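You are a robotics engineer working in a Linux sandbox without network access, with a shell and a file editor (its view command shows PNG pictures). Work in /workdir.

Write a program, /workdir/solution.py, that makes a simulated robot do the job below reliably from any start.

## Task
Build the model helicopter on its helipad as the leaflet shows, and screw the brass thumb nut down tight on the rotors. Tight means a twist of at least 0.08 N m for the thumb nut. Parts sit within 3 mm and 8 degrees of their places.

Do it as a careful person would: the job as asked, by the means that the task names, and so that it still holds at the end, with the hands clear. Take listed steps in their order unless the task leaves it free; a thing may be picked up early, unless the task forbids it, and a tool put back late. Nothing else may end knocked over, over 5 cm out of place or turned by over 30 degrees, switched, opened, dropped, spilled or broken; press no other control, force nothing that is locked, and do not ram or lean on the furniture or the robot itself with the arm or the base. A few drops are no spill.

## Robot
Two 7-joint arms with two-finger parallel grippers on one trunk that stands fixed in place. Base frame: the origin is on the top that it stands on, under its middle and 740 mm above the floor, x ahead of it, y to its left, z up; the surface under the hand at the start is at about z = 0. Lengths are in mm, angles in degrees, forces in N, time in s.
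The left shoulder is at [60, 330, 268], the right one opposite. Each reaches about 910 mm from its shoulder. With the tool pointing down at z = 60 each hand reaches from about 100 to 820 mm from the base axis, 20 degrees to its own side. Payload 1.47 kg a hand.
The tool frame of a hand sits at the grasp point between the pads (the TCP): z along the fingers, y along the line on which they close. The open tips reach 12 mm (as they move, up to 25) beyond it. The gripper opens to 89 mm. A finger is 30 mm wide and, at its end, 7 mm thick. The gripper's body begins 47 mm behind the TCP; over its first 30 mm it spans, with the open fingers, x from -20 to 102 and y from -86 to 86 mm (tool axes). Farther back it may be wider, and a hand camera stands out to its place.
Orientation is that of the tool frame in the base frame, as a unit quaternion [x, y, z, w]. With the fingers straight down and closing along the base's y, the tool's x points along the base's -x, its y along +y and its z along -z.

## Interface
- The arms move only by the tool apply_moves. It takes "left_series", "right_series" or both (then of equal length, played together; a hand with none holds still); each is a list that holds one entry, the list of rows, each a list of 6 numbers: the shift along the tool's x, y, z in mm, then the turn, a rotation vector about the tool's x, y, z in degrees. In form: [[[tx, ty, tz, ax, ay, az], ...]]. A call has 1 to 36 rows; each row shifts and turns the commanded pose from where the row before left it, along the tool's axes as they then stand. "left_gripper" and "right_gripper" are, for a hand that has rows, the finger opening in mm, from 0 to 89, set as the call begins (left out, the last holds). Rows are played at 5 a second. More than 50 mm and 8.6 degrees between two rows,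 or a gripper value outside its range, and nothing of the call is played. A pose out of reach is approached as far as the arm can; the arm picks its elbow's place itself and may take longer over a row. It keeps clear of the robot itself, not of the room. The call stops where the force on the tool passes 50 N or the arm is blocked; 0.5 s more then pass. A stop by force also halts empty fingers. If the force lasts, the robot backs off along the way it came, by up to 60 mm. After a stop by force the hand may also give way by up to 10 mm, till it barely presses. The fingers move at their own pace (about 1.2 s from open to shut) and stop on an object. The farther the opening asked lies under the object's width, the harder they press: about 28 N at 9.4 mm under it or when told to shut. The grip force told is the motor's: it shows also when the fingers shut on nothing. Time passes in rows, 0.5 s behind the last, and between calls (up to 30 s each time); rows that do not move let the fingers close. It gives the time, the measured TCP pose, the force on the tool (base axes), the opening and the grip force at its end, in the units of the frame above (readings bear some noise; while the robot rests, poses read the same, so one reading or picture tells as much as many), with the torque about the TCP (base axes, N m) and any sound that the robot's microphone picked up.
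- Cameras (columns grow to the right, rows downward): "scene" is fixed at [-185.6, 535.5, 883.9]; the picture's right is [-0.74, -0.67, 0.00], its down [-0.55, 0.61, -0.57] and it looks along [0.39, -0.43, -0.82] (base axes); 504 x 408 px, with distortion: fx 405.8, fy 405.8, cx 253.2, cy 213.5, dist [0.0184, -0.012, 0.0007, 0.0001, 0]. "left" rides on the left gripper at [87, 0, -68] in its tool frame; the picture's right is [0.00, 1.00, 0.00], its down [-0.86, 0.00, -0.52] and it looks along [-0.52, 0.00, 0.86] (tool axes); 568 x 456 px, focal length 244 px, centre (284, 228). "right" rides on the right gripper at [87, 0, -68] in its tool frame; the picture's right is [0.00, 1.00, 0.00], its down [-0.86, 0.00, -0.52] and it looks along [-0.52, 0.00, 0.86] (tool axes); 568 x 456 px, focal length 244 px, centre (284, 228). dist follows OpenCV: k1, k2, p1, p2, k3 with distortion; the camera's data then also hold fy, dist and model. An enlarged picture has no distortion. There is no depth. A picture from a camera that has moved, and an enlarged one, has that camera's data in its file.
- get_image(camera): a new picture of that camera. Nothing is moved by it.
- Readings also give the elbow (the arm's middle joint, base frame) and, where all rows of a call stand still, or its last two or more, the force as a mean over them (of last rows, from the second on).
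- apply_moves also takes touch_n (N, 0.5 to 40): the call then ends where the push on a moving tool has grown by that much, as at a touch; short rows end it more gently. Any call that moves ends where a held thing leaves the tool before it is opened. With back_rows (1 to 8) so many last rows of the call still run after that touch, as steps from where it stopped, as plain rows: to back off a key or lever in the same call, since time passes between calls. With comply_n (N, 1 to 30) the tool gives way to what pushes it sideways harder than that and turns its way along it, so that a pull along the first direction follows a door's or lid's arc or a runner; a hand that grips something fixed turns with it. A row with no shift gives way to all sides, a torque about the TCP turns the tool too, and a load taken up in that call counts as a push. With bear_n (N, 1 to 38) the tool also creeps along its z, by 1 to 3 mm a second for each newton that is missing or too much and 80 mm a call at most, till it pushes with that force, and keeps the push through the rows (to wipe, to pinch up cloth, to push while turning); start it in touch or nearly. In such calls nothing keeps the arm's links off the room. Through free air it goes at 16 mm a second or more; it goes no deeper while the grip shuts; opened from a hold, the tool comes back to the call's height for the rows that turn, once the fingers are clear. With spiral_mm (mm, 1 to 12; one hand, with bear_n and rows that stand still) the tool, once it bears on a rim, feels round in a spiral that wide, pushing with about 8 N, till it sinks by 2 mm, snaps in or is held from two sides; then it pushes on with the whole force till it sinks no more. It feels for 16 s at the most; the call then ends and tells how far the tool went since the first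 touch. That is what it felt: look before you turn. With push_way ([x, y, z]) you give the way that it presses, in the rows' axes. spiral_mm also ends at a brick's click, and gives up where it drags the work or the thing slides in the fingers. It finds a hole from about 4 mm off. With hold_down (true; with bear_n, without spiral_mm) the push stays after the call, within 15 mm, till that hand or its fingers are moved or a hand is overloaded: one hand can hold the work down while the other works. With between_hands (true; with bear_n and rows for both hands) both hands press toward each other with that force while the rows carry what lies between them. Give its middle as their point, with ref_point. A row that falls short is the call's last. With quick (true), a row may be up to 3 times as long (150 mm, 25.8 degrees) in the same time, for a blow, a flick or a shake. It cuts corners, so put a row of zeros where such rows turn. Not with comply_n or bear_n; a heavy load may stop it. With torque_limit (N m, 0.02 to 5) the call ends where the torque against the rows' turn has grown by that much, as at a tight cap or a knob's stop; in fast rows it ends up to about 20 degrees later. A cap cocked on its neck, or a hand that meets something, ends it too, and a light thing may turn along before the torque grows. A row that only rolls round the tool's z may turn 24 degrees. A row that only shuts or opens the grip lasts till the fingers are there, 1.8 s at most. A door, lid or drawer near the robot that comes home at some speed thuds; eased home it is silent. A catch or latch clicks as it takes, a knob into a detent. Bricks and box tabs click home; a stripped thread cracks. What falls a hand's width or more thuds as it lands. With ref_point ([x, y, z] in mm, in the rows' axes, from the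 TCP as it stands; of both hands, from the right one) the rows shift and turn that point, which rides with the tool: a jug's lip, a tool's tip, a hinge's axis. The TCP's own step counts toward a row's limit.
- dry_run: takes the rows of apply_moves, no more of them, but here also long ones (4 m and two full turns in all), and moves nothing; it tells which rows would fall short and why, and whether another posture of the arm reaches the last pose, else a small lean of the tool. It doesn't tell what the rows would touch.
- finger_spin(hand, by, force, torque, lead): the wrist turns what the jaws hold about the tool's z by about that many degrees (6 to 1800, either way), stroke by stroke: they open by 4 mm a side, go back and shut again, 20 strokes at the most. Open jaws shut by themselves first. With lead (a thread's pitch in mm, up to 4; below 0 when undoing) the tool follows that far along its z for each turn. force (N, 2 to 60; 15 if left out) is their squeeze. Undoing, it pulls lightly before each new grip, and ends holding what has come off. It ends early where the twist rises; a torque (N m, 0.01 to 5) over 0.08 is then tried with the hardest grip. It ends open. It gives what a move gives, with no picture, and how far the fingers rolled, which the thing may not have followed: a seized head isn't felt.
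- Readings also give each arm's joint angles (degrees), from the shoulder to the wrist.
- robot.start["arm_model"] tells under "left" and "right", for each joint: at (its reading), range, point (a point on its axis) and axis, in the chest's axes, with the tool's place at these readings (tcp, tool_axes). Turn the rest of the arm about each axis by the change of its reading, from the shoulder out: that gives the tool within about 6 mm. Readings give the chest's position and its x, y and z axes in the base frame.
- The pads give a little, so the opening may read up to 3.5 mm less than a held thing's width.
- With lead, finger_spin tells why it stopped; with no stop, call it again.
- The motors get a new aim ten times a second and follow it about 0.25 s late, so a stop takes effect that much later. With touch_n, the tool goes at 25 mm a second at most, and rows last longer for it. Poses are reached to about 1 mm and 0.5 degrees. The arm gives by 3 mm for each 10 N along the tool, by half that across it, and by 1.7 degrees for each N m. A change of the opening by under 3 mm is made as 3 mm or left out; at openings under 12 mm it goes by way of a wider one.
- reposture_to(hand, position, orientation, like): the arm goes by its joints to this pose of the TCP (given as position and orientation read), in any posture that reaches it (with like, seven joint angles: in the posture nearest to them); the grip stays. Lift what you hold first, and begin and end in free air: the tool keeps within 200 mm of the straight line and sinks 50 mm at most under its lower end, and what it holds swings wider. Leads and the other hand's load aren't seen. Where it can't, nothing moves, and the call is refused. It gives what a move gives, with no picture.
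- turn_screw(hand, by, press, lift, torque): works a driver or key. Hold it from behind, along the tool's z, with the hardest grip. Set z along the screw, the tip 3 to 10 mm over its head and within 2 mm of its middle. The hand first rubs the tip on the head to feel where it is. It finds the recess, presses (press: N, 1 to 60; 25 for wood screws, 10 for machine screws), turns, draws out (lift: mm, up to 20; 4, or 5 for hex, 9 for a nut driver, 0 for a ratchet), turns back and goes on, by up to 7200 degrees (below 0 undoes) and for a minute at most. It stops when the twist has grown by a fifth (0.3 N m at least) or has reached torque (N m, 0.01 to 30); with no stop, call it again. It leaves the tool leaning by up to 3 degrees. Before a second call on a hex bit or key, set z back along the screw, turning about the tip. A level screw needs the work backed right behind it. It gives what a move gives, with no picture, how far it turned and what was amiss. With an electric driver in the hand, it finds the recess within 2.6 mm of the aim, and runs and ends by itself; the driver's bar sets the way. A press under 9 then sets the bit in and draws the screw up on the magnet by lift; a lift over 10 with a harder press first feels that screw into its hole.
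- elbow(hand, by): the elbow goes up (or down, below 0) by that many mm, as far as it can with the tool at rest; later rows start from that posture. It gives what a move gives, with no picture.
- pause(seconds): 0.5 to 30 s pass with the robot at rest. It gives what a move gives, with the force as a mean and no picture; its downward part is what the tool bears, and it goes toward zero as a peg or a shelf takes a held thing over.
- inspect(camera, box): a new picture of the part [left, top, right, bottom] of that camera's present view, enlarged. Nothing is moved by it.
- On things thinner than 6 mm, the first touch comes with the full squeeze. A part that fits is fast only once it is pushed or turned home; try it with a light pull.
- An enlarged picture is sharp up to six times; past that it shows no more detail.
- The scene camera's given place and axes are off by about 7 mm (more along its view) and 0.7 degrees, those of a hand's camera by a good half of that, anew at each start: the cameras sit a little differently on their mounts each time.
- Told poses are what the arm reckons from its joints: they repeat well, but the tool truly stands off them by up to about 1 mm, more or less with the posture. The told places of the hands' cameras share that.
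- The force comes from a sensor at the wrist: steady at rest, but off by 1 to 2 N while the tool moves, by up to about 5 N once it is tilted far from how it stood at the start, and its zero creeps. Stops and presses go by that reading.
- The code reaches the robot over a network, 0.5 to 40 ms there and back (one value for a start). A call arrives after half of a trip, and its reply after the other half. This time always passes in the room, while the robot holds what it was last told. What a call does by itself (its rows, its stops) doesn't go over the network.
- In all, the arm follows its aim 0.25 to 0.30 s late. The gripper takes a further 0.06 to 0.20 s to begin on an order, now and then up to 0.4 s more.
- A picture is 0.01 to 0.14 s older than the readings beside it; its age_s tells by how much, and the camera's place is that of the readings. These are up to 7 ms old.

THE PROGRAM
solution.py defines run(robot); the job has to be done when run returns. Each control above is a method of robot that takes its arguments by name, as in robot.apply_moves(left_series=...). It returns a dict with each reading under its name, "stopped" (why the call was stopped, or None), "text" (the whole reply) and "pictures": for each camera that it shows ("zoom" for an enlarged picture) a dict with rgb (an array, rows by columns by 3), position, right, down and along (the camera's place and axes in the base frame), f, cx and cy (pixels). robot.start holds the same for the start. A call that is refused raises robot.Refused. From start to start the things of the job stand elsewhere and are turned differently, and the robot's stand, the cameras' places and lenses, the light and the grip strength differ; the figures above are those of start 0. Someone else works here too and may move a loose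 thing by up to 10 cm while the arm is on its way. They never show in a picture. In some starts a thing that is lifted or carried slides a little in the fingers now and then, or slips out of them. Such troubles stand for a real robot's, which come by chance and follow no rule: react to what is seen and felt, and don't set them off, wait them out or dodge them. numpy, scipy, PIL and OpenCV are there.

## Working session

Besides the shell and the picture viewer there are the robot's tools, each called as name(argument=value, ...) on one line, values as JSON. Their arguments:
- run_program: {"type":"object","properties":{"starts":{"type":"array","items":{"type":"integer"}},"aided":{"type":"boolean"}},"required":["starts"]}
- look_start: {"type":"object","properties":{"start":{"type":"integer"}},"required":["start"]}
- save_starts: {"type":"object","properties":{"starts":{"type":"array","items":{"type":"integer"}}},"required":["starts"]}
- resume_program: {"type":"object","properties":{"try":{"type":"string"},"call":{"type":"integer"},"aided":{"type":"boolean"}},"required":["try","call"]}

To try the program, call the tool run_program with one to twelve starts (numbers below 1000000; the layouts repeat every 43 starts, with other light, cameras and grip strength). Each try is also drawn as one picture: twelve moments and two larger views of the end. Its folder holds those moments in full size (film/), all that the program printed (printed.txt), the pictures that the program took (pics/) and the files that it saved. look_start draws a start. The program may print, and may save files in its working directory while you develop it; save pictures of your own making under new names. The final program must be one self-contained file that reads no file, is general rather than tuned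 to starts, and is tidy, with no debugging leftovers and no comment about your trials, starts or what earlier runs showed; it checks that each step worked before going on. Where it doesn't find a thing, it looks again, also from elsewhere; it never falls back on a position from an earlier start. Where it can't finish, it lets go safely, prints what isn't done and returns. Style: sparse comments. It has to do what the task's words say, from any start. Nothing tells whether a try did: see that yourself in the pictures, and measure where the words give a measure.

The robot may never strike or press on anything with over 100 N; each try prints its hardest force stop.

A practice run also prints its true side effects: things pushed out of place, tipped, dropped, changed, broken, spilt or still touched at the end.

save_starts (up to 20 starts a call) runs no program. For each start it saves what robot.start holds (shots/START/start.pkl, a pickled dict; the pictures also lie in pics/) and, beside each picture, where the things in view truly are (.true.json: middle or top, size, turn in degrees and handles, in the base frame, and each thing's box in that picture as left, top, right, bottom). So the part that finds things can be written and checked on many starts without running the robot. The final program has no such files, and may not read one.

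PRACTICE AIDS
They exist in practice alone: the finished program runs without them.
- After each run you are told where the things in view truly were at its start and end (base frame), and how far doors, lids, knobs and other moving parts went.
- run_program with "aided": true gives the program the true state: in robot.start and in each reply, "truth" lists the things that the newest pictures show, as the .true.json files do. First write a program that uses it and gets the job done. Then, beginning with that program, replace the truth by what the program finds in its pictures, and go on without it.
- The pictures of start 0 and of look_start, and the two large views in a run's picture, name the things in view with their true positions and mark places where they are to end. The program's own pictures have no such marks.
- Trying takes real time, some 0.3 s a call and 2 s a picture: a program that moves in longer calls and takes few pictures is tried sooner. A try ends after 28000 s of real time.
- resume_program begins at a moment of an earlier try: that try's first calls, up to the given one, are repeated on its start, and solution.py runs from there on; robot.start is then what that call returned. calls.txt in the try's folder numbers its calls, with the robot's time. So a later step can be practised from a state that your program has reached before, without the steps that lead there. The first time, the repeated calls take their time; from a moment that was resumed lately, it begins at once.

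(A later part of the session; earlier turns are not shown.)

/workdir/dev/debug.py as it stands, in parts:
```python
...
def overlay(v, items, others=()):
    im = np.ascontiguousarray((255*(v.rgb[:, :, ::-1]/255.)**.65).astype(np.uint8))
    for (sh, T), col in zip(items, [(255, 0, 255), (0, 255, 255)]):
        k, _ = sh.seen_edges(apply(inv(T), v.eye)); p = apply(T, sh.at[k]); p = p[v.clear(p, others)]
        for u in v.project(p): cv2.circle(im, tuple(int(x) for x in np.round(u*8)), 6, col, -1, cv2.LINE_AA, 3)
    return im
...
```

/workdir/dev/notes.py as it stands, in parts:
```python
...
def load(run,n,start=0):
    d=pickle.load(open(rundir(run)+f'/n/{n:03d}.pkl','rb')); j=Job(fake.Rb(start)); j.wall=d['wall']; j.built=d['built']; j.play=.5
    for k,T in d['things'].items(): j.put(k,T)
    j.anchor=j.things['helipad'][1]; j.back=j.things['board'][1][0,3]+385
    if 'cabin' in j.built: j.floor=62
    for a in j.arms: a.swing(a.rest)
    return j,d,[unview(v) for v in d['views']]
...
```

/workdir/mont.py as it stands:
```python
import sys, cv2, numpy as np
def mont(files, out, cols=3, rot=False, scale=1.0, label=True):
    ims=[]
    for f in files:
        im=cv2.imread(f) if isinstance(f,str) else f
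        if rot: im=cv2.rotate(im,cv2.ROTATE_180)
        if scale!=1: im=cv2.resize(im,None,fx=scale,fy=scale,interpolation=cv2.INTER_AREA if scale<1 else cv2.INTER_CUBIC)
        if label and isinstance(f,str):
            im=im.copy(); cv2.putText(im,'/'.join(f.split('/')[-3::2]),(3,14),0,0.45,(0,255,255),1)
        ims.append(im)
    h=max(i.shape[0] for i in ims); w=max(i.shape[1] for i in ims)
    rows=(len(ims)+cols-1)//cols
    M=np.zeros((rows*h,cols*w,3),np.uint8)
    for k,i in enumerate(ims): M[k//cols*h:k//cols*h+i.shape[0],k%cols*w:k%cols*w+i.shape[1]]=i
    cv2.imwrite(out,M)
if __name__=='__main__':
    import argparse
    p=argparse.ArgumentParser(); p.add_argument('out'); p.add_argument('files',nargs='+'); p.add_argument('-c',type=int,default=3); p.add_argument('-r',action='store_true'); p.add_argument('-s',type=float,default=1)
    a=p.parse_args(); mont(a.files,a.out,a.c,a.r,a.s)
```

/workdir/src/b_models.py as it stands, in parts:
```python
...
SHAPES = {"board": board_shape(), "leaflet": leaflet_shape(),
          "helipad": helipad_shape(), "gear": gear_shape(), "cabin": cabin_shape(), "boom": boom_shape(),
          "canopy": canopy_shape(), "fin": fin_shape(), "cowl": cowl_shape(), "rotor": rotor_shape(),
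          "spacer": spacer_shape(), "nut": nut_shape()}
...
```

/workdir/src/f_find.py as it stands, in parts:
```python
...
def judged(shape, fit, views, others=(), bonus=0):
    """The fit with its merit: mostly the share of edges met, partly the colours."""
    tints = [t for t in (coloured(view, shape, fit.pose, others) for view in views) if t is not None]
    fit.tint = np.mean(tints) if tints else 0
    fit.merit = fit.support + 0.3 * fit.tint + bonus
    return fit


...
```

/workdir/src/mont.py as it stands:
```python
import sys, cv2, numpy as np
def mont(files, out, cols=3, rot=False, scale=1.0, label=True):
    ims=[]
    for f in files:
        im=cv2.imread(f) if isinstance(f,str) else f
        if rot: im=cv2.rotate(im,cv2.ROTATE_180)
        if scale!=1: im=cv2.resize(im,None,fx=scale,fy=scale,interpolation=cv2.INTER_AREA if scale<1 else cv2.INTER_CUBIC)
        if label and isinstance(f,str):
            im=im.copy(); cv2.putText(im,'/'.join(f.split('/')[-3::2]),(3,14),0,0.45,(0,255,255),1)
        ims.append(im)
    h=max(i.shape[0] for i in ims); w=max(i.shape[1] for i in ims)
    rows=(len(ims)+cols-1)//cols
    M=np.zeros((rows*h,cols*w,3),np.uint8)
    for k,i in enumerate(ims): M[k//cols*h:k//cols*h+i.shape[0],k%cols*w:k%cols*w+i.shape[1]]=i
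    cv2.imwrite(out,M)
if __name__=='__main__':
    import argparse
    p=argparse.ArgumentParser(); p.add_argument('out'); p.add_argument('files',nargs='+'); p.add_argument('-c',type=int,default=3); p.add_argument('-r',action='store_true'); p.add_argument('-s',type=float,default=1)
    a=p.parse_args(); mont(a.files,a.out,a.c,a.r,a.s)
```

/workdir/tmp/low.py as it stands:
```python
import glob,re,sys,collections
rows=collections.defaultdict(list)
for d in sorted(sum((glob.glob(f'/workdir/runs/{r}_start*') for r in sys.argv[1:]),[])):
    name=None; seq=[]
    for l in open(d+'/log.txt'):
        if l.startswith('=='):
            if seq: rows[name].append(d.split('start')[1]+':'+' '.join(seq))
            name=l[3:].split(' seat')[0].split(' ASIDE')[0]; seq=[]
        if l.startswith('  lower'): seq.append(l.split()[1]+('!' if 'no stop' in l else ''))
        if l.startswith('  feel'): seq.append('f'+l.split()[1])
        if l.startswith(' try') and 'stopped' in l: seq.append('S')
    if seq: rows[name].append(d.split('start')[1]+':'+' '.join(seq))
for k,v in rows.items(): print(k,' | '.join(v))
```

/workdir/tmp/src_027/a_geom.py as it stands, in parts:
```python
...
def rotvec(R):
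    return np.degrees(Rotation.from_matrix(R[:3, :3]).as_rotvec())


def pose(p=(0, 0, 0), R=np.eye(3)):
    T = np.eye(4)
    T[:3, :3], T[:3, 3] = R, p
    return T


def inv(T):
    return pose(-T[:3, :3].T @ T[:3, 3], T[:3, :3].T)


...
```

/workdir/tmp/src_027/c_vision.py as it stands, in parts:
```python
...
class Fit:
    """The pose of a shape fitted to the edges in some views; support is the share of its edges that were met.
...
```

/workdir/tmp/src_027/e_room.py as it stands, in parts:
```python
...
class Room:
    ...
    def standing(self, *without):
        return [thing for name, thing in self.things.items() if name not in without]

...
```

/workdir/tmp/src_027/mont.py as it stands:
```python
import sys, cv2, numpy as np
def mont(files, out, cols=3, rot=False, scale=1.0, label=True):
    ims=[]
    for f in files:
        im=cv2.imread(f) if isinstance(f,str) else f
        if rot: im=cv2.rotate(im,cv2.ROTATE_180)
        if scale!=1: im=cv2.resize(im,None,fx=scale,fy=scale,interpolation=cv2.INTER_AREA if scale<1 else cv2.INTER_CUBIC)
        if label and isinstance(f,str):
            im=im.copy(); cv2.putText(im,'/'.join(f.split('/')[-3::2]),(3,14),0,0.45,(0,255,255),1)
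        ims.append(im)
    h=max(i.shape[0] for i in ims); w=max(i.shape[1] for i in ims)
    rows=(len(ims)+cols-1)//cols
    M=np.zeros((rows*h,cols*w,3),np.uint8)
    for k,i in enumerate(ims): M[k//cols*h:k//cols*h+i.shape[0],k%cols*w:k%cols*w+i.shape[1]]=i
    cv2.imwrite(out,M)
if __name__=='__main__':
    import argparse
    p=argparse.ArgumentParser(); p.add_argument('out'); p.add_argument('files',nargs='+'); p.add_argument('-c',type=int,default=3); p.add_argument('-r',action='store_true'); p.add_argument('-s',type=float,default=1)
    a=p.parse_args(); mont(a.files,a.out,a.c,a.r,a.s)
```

View /workdir/tmp/a.png

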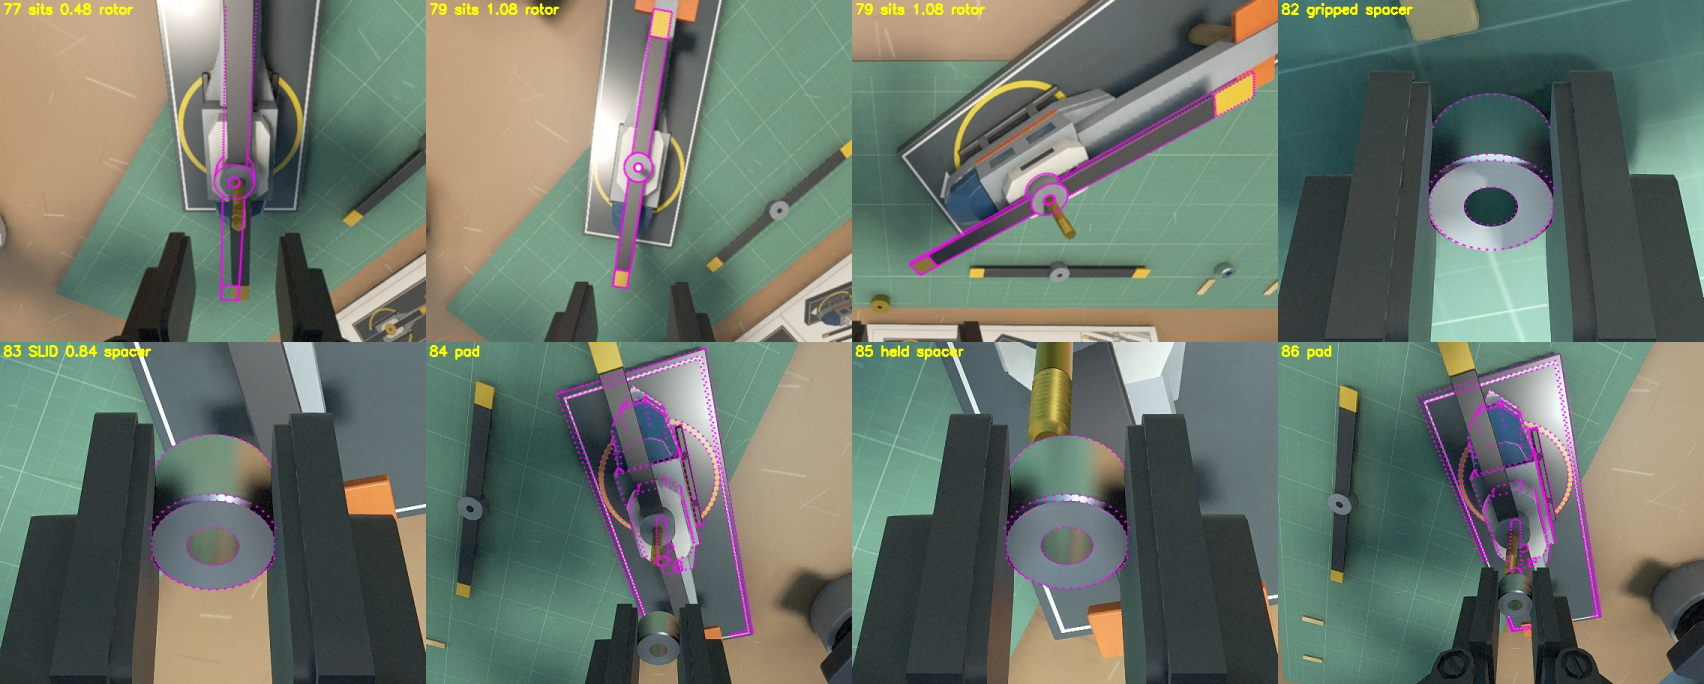

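```bash
cd /workdir && cat dev/mn.py; python dev/mn.py 039_start24 39 117-119 125-127
```

```text
import sys,glob,cv2
sys.path.insert(0,'/workdir/src')
from mont import mont
run=glob.glob(f'/workdir/runs/{sys.argv[1]}*')[0]; ims=[]
for a in sys.argv[2:]:
    lo,_,hi=a.partition('-')
    for n in range(int(lo),int(hi or lo)+1): ims+=[cv2.imread(f) for f in sorted(glob.glob(f'{run}/n/{n:03d}_*.jpg'))]
k=1 if len(ims)<=6 else .75
mont([cv2.resize(i,None,fx=k,fy=k,interpolation=cv2.INTER_AREA) for i in ims],'/workdir/tmp/a.png',3 if len(ims)<=6 else 4)
```

View /workdir/tmp/a.png

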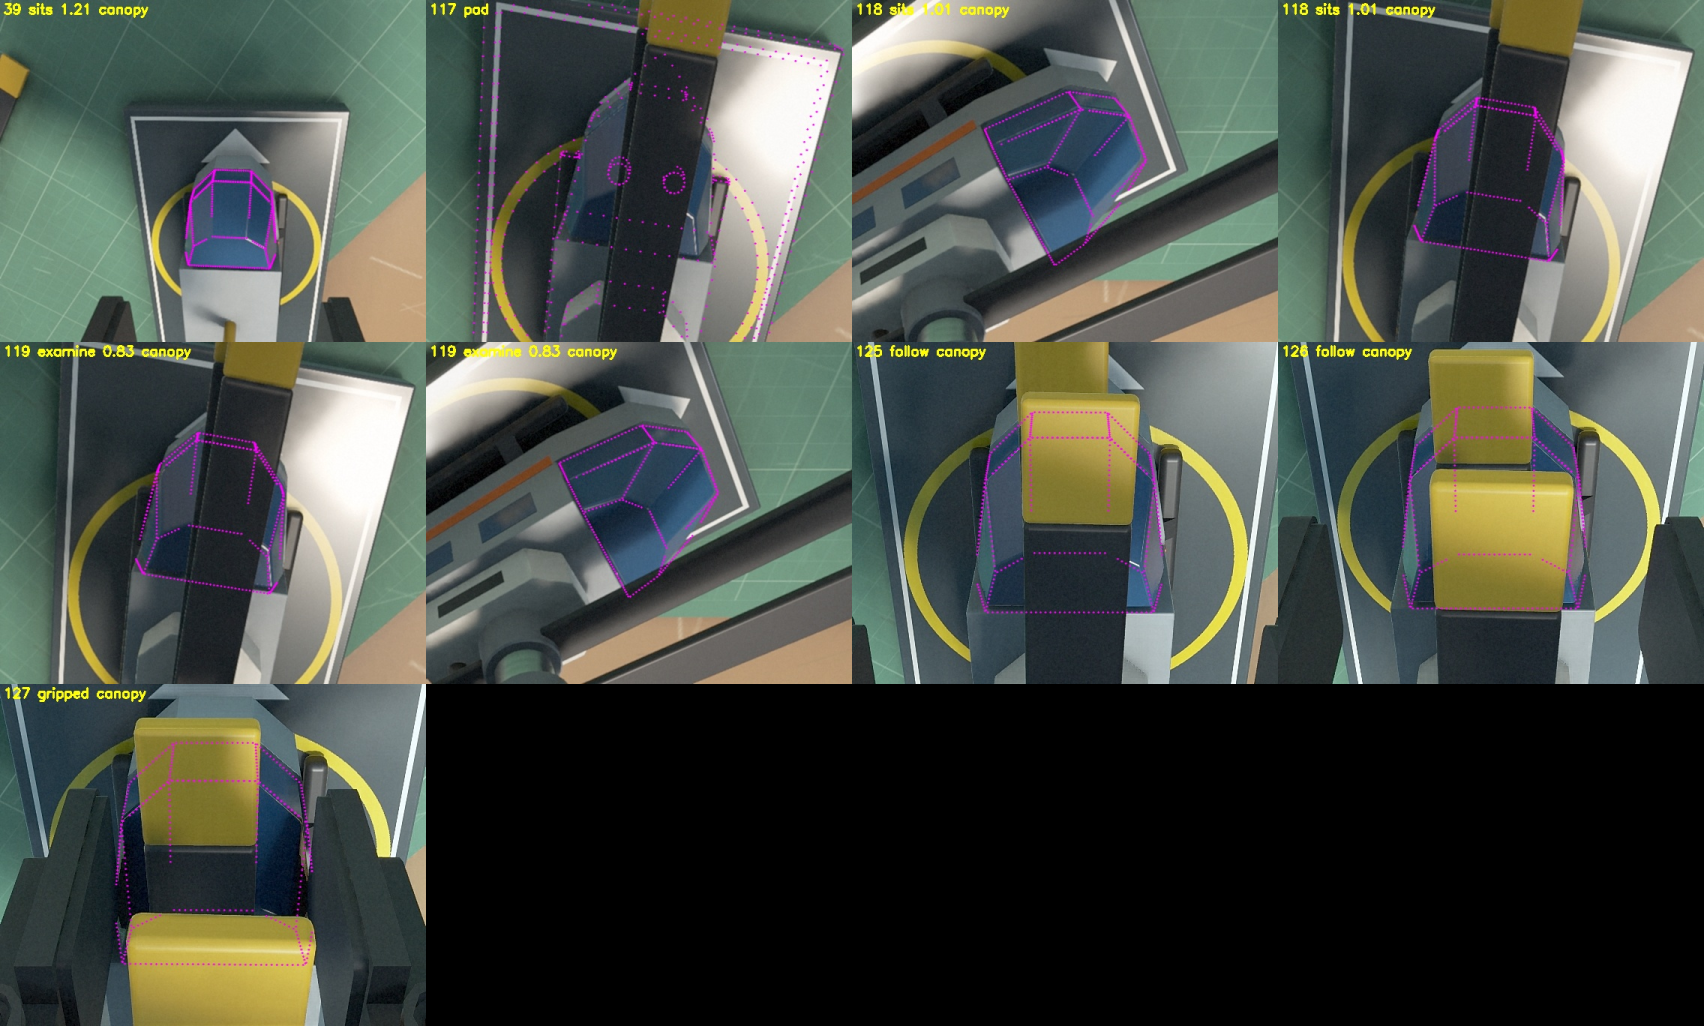

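```bash
cd /workdir && cat dev/notes.py; cat > tmp/q1.py <<'EOF'
import sys; sys.path.insert(0,'/workdir/dev')
from notes import *
j,d,v=load('039_start24',118)
seat=j.seat('canopy'); shape=SHAPES['canopy']; others=j.standing('canopy','board')
print([k for k in j.things], j.built)
ims=[]
for h in (0,2,4.5,9):
    fit=Fit(shape,seat@pose(Z*h),v,(3,2,1.2,.8),(.3,.3,.5,.7,.7,4),others=others,pivot=np.zeros(3))
    off=inv(seat)@fit.pose
    judged(shape,fit,v,others,0)
    print(h,off[:3,3].round(1),rotvec(off).round(1),round(fit.support,2),round(fit.merit,2),np.round(fit.supports,2))
    if h in (0,4.5): ims.append(overlay(v[0],[(shape,fit.pose)],others))
ims.append(overlay(v[0],[]))
cv2.imwrite('tmp/a.png',np.hstack(ims))
EOF
python tmp/q1.py
```

```text
import sys; sys.path[:0]=['/workdir/dev','/workdir/src']
import pickle,glob,time
from h_job import *
import h_job,fake
from mont import mont
np.set_printoptions(precision=2,suppress=True,linewidth=200)
_src=open('/workdir/dev/debug.py').read(); exec(_src[_src.index('def overlay'):_src.index('def note')]); exec(_src[_src.index('def desc'):_src.index('def checkpoint')])
h_job.say=print; h_job.note=lambda *a,**k:0; h_job.desc=desc
def rundir(run): return (glob.glob(f'/workdir/runs/{run}')+glob.glob(f'/workdir/runs/{run}*'))[0]
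def unview(d):
    v=View(dict(rgb=cv2.imdecode(d['png'],1),f=d['f'],cx=d['c'][0]+.5,cy=d['c'][1]+.5,position=d['told'][:3,3],right=d['told'][:3,0],down=d['told'][:3,1],along=d['told'][:3,2]))
    v.camera=d['camera']; v.blockers=[(SHAPES[b] if isinstance(b,str) else hand_shape(b,"camera"),T) for b,T in d['blockers']]; return v
def load(run,n,start=0):
    d=pickle.load(open(rundir(run)+f'/n/{n:03d}.pkl','rb')); j=Job(fake.Rb(start)); j.wall=d['wall']; j.built=d['built']; j.play=.5
    for k,T in d['things'].items(): j.put(k,T)
    j.anchor=j.things['helipad'][1]; j.back=j.things['board'][1][0,3]+385
    if 'cabin' in j.built: j.floor=62
    for a in j.arms: a.swing(a.rest)
    return j,d,[unview(v) for v in d['views']]
def find(run,pat):
    import re
    return [int(l.split()[0][1:]) for l in open(rundir(run)+'/log.txt') if l[0]=='#' and re.search(pat,l)]
['leaflet', 'board', 'helipad', 'gear', 'cabin', 'boom', 'canopy', 'cowl', 'fin', 'rotor', 'spacer', 'second rotor', 'nut'] ['helipad', 'gear', 'cabin', 'boom', 'cowl', 'fin', 'rotor', 'spacer', 'second rotor', 'nut']
0 [0.1 0.3 0.5] [ 0.2 -0.7 -0.1] 0.71 0.93 [0.69 0.73]
2 [-0.1  0.5  2.2] [ 0.1 -0.6 -0.3] 0.74 0.97 [0.76 0.7 ]
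4.5 [-0.2  0.7  3.7] [ 0.3 -0.1 -0.4] 0.78 1.01 [0.79 0.76]
9 [-0.3 -0.3  8.3] [-0.1  2.1 -0.4] 0.57 0.76 [0.44 0.73]
```

View /workdir/tmp/a.png

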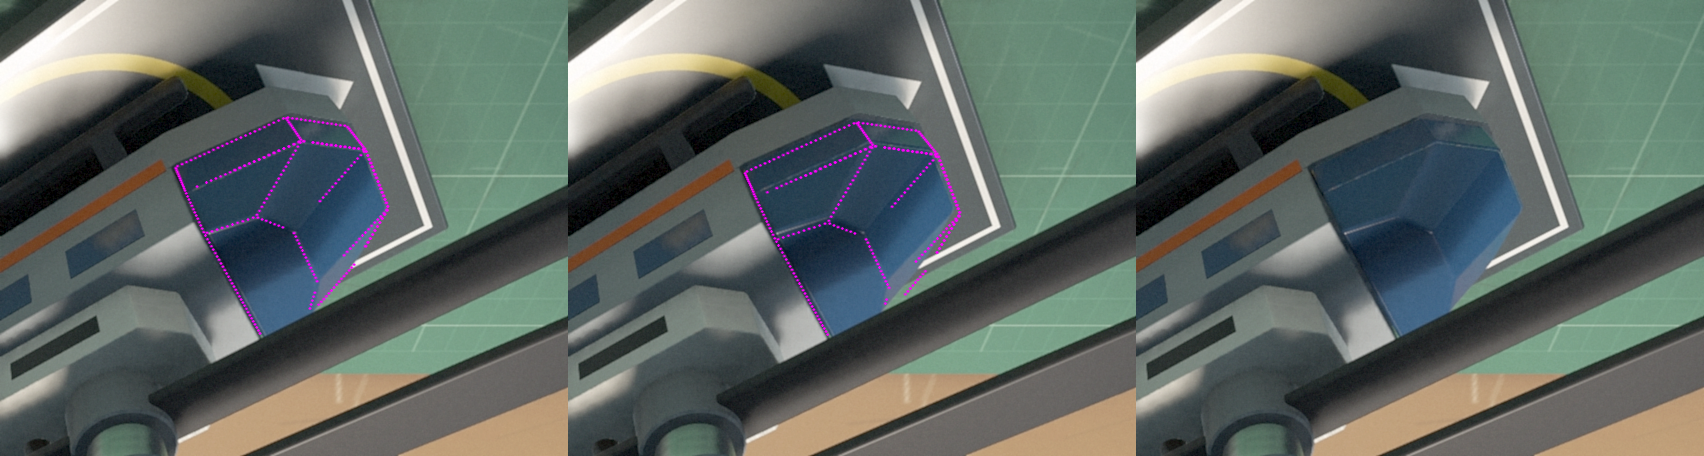

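```bash
cd /workdir && grep -h "TRUTH\|skew\|tail\|rocked\|!!" runs/039_start{22,27,28,29,30}/log.txt | cut -c1-220; python tmp/low.py 039 | cut -c1-200
```

```text
!! the gear isn't where it was
!! the left arm was stopped: stopped (left hand): the held thing left the tool; the commanded pose is now the measured one
rocked 0.16 [-0.3 -2.4 -0. ]
skew [np.float64(-1.0), np.float64(2.4)]
skew [np.float64(0.5), np.float64(4.4)]
tail -1.0
TRUTH 10 gear 0.6/0; cabin 1.1/1; canopy 1.2/1; boom 1.5/0; fin 1.9/0; cowl 1.4/0; rotor 1.4/1; d rotor 1.2/5; spacer 1.7/0; nut 1.3/0 clock 771.0
skew [np.float64(0.2), np.float64(0.2)]
skew [np.float64(1.4), np.float64(2.3)]
tail 0.9
TRUTH 10 gear 0.1/0; cabin 0.5/1; canopy 1.7/1; boom 0.6/-1; fin 1.2/-1; cowl 0.8/1; rotor 0.6/2; d rotor 0.6/2; spacer 0.6/0; nut 0.6/0 clock 697.5
rocked 0.04 [-0.4  0.4 -0.2]
!! the nut isn't where it was
skew [np.float64(-0.1), np.float64(-3.3)]
rocked 0.04 [ 0.5 -0.6  0.1]
skew [np.float64(0.1), np.float64(-0.8)]
skew [np.float64(0.9), np.float64(0.4)]
rocked 0.04 [-0.3  0.3 -0. ]
tail -1.0
TRUTH 10 gear 0.7/0; cabin 1.0/1; canopy 0.7/1; boom 1.8/0; fin 1.6/0; cowl 0.8/1; d rotor 0.9/0; rotor 0.9/1; spacer 0.9/0; nut 0.7/0 clock 888.6
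skew [np.float64(-2.7), np.float64(0.1)]
skew [np.float64(0.2), np.float64(1.1)]
skew [np.float64(1.5), np.float64(3.3)]
tail -0.4
TRUTH 9 cabin 1.3/1; boom 0.9/0; fin 0.8/0; cowl 1.1/1; rotor 0.5/2; d rotor 0.5/3; spacer 0.5/0; nut 1.3/0; canopy 2.0/1 clock 809.5
!! the right arm has no posture for that
rocked 0.19 [-0.1  0.2  0. ]
rocked 0.14 [ 0.1  0.1 -0. ]
skew [np.float64(0.2), np.float64(-0.4)]
rocked 0.34 [ 0.2 -0.1 -0.9]
rocked 0.42 [ 0.1  0.2 -0. ]
skew [np.float64(1.8), np.float64(1.6)]
rocked 0.35 [1.2 3.2 0.4]
!! the boom isn't where it was
rocked 0.45 [-1.  -1.5 -1.2]
rocked 0.15 [ 0.  -1.5 -0.3]
tail 0.4
TRUTH 10 gear 0.8/0; cabin 1.0/1; canopy 2.2/1; boom 1.4/0; fin 1.8/1; cowl 0.6/2; rotor 1.1/3; d rotor 1.1/2; spacer 1.1/0; nut 0.8/0 clock 866.3
gear 22:1.2 | 24:16.3 0.3 | 27:0.5 | 28:17.0 0.2 | 29:-0.0 | 30:0.7
cabin 22:0.6 | 24:0.5 | 27:0.8 | 28:9.0 9.0 0.7 | 29:0.7 | 30:10.1 11.1 11.2 1.2
boom 22:0.8 | 24:-0.1 | 27:-0.0 | 28:0.8 | 29:0.7 | 30:0.5
canopy 22:7.1 6.7 6.8 0.7! | 24:-0.4 | 27:-0.4! | 28:0.2! | 29:-0.2! | 30:0.4
cowl 22:0.5 | 24:53.7 f-0.2 | 27:0.4 | 28:54.4 f0.3 | 29:54.2 f0.2 | 30:54.1 f0.1
fin 22:-0.2 | 24:-0.5 | 27:-0.1! | 28:1.1 | 29:-0.6! | 30:9.8 8.6 10.0 1.9 1.8 1.9 1.9 1.7
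rotor 22:0.2 | 24:50.7 51.0 37.8 f0.2 | 27:1.3 | 28:0.3 | 29:38.4 f0.3 | 30:1.9 2.0 1.7
spacer 22:0.3 | 24:24.0 f-0.1 | 27:0.8 | 28:24.5 f0.6 | 29:0.5 | 30:25.5 f1.2
second rotor 22:-0.1 | 24:11.7 11.7 -0.7 | 27:12.2 f-0.3 | 28:25.7 25.7 -0.3 | 29:12.0 f-0.5 | 30:13.4 f0.9
nut 22:0.2 | 24:-0.4 | 27:0.3 | 28:5.7 -0.1 | 29:5.4 5.3 -0.2 | 30:-0.5
```

```bash
cd /workdir && grep -v "feel" runs/039_start30/log.txt | cut -c1-200 | sed -n '/== cabin/,/checkpoint cabin/p;/== fin/,/checkpoint fin/p;/checkpoint second/,$p'
```

```text
== cabin seat l c35/22 w44+16 lean 19>10 s-0 d11.2 at [276.7 286.8   7.6] 191.1
#15 follow cabin s0.83 c0.74 n490 d[-0.4  0.8 -0. ] r[-0.   0.  -0.1]
#16 follow cabin s0.82 c0.59 n445 d[ 0.1 -0.5 -0. ] r[0.  0.  0.1]
grip cabin [ 0.5 -0.5  0.2] 44.0 44
#17 gripped cabin s0.82 c0.53 n341 d[-0.7 -0.1 -0.8] r[-0.1  0.7 -0.3]
#18 held cabin s0.81 c0.43 n340 d[-0. -0. -0.] r[-0. -0.  0.]
#19 pad  s0.86 c0.00 n391 d[ 0.1 -2.3  0.3] r[0.1 0.1 0. ]
#20 held cabin s0.79 c0.47 n343 d[ 0.  -0.1 -0. ] r[-0.1  0.  -0.1]
#21 pad  s0.88 c0.00 n628 [0.86, 0.92] d[-0.1 -0.4 -0.1] r[ 0.1 -0.  -0.1]
 try 0 [ 0.  -0.2 -0. ] None
  lower 10.1 [0.1 0.9 0.1] [0.1 0.8] stopped in row 3
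#22 held cabin s0.79 c0.46 n351 d[ 0.  -0.1 -0. ] r[-0.1  0.  -0.1]
#23 pad  s0.89 c0.00 n887 [0.86, 0.92, 0.92] d[ 0.1  0.2 -0. ] r[ 0.  0. -0.]
 try 1 [ 0.3  0.6 -0. ] None
  lower 11.1 [0.  0.6 0.7] [-0.7 -1.2] stopped in row 3
 try 2 [-0.6 -0.8  0. ] None
  lower 11.2 [0.2 0.2 0.4] [0.7 0.9] stopped in row 3
 try 3 [ 0.6  0.3 -0. ] None
  lower 1.2 [0.5 0.4 0.5] [-0.7 -0.4] stopped in row 6
#24 pad  s0.92 c0.00 n359 d[ 0.2  0.4 -0.1] r[-0.   0.1  0. ]
#25 sits 1.12 cabin s0.87 c0.65 n423 d[0.2 0.1 0.5] r[0.  0.3 0.4]
checkpoint cabin 242.9 cpu 44
== fin seat l c40/24 w6+16 lean 10>10 s-0 d8.2 at [ 195.5 -357.5    8. ] 429.5
#58 follow fin s0.83 c0.77 n145 d[-2.4 -0.6 -0. ] r[-0.   0.  -0.9]
#59 follow fin s0.81 c0.78 n150 d[-0.3 -0.1 -0. ] r[-0.   0.  -0.3]
grip fin [-0.5 -0.   0.5] 6.1 6
#60 gripped fin s0.87 c0.67 n45 d[ 0.3 -0.5 -0.3] r[-0.  -1.1 -1.4]
#61 held fin s0.71 c0.64 n45 d[ 0.2  0.2 -0. ] r[-0.   0.3  0.4]
rocked 0.14 [ 0.1  0.1 -0. ]
#62 pad  s0.89 c0.00 n339 d[-2.9 -3.2  0. ] r[-0.  -0.1  0.1]
#63 boom boom s0.93 c0.00 n239 d[ 0.2 -0.1  0. ] r[0.  0.1 0.1]
#64 held fin s0.71 c0.64 n45 d[ 0.1 -0.1 -0. ] r[-0.1  0.   0.2]
#65 pad  s0.90 c0.00 n609 [0.89, 0.91] d[-0.1 -0.1  0. ] r[-0. -0.  0.]
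#66 boom boom s0.91 c0.00 n118 d[ 0.  -0.1  0.1] r[ 0.1  0.  -0. ]
 try 0 [-0.   0.1  0. ] None
  lower 9.8 [0.4 0.1 0.6] [ 0.5 -1. ] stopped in row 3
#67 held fin s0.69 c0.64 n45 d[ 0.  0. -0.] r[-0.  -0.   0.1]
#68 pad  s0.90 c0.00 n878 [0.89, 0.91, 0.91] d[ 0.1  0.1 -0. ] r[-0. -0. -0.]
#69 boom boom s0.89 c0.00 n122 d[ 0.  -0.1  0.1] r[ 0.1 -0.1 -0.1]
 try 1 [ 0.8 -0.6  0. ] None
  lower 8.6 [0.5 0.  0. ] [-0.6  0.7] stopped in row 3
 try 2 [ 0.3 -0.3 -0. ] None
  lower 10.0 [0.2 0.1 0.8] [ 0.3 -0.1] stopped in row 3
 try 3 [ 0.6 -0.2  0. ] None
  lower 1.9 [0.1 0.1 1. ] [-0.8 -0.3] stopped in row 5
  lower 1.8 [0.6 0.3 1. ] [-0.6  0.1] stopped in row 2
  lower 1.9 [0.3 0.1 0.5] [-0.1 -1.3] stopped in row 2
  lower 1.9 [ 0.2 -0.4  0.5] [0.4 0.3] stopped in row 2
  lower 1.7 [-0.1 -1.3  0.9] [0.7 0.1] stopped in row 2
#70 pad  s0.87 c0.00 n344 d[0.1 0.4 0. ] r[ 0.   0.1 -0. ]
#71 boom boom s0.94 c0.00 n190 d[ 0.5  0.3 -0.1] r[-0.1  0.   0. ]
#72 sits 1.19 fin s0.90 c0.76 n146 d[-0.   0.3 -0.4] r[ 0.  -0.3  0.1]
checkpoint fin 479.4 cpu 64
checkpoint second rotor 612.4 cpu 76
== nut seat l c18/1 w26+16 lean 0>0 s0 d4.5 at [ 429.1 -202.4    8. ] 612.4
#102 follow nut s0.78 c0.87 n111 d[ 1.   0.4 -0. ] r[-0.  -0.   2.4]
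#103 follow nut s0.66 c0.87 n109 d[-0.  -0.2 -0. ] r[-0.  -0.  -0.5]
grip nut [-0.1 -0.1 -0.1] 25.9 25.5
#104 gripped nut s0.83 c0.87 n96 d[ 0.  -0.4 -0.6] r[-0.2  1.3 -0. ]
#105 SLID 0.81 nut s0.91 c0.76 n97 d[ 1.8 -0.1 -1.9] r[ 0.3 -1.1 -0.1]
#106 pad  s0.85 c0.00 n600 d[ 0.6 -1.1 -0.6] r[-0.1  0.1 -0.7]
#107 held nut s0.90 c0.75 n97 d[ 0. -0. -0.] r[-0. -0.  0.]
#108 pad  s0.85 c0.00 n1186 [0.85, 0.86] d[-0.  -0.1 -0. ] r[ 0. -0. -0.]
 try 0 [ 0.1 -0.2 -0. ] None
  lower -0.5 [0.6 0.2 0.8] [0.1 0.4] stopped in row 5
#109 pad  s0.83 c0.00 n566 d[-0.1  0.2 -0.1] r[-0.  -0.2 -0. ]
#110 sits 1.11 nut s0.89 c0.54 n111 d[0.3 0.1 0. ] r[-0.2  0.5 -1.5]
checkpoint nut 649.0 cpu 79
#111 pad  s0.84 c0.00 n1177 [0.83, 0.85] d[-0.1 -0.   0.3] r[0.1 0.  0. ]
#112 sits 1.10 rotor s0.80 c0.82 n441 [0.78, 0.81] d[-0.6 -0.3  0.3] r[-0.1 -0.7  0.2]
#113 pad  s0.83 c0.00 n1148 [0.82, 0.85] d[-1.  -0.1 -0.3] r[0. 0. 0.]
#114 sits 1.08 second rotor s0.80 c0.73 n699 [0.79, 0.82] d[-0.5 -0.3  0.3] r[-0.1  0.1 -0.4]
skew [np.float64(0.2), np.float64(-0.4)]
rocked 0.34 [ 0.2 -0.1 -0.9]
#115 pad  s0.78 c0.00 n731 d[-2.4  1.5 -0.7] r[-0.  -0.1 -0.1]
{'stopped': None, 'clock': 722.0, 'fingers rolled': 720.0, 'strokes': 6} [ 1.4  0.9 25.6]
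{'stopped': None, 'clock': 764.5, 'fingers rolled': 720.0, 'strokes': 5} [ 1.2 -0.  27.3]
{'stopped': 'the twist at the wrist rose to the torque asked for', 'clock': 824.6, 'fingers rolled': 677.0, 'strokes': 6} [ 1.9 -0.4 25.8]
rocked 0.42 [ 0.1  0.2 -0. ]
#116 pad  s0.79 c0.00 n608 d[ 2.6 -1.3  0.1] r[0.2 0.3 0.2]
#117 sits 1.10 rotor s0.80 c0.79 n212 d[-0.1 -0.1 -0. ] r[ 0.2 -0.3  1.8]
#118 pad  s0.82 c0.00 n606 d[-0.  0.  0.] r[-0. -0.  0.]
#119 sits 1.11 second rotor s0.82 c0.75 n339 d[-0.2 -0.1 -0.1] r[ 0.4 -0.1  1.6]
skew [np.float64(1.8), np.float64(1.6)]
#120 pad  s0.82 c0.00 n604 d[ 0. -0. -0.] r[0. 0. 0.]
#121 nut 1.18 nut s0.95 c0.76 n112 d[ 0.2  0.7 -5.8] r[-0.2  0.3 -0. ]
#122 pad  s0.83 c0.00 n581 [0.81, 0.84] d[-0.2  0.9  0.2] r[-0.1  0.2 -0. ]
#123 sits 1.09 canopy s0.79 c0.78 n386 [0.83, 0.75] d[ 0.3 -1.1  0.9] r[0.9 0.4 1.2]
rocked 0.35 [1.2 3.2 0.4]
#124 pad  s0.91 c0.00 n85 d[ 3.7 -4.4 -1.2] r[1.2 3.2 0.5]
#125 boom boom s0.41 c0.00 n138 d[ 1.3  0.3 -0.3] r[-0.3  0.1 -1.2]
!! the boom isn't where it was
rocked 0.45 [-1.  -1.5 -1.2]
#126 pad  s0.75 c0.00 n364 d[-5.2  3.7  0. ] r[-0.8 -1.8 -0.7]
#127 sits 0.96 boom s0.75 c0.50 n154 d[-1.1  0.4  0.8] r[ 0.2 -0.2 -0.1]
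rocked 0.15 [ 0.  -1.5 -0.3]
#128 pad  s0.74 c0.00 n119 d[-5.2 -0.9 -0.3] r[-0.7 -2.1  0.1]
#129 boom boom s0.86 c0.00 n136 d[ 0.6 -0.4  0.4] r[ 0.5  0.3 -0.7]
#130 sits 1.20 fin s0.88 c0.84 n181 d[0.1 0.2 0.5] r[-0.5 -0.   0.7]
tail 0.4
TRUTH 10 gear 0.8/0; cabin 1.0/1; canopy 2.2/1; boom 1.4/0; fin 1.8/1; cowl 0.6/2; rotor 1.1/3; d rotor 1.1/2; spacer 1.1/0; nut 0.8/0 clock 866.3
```

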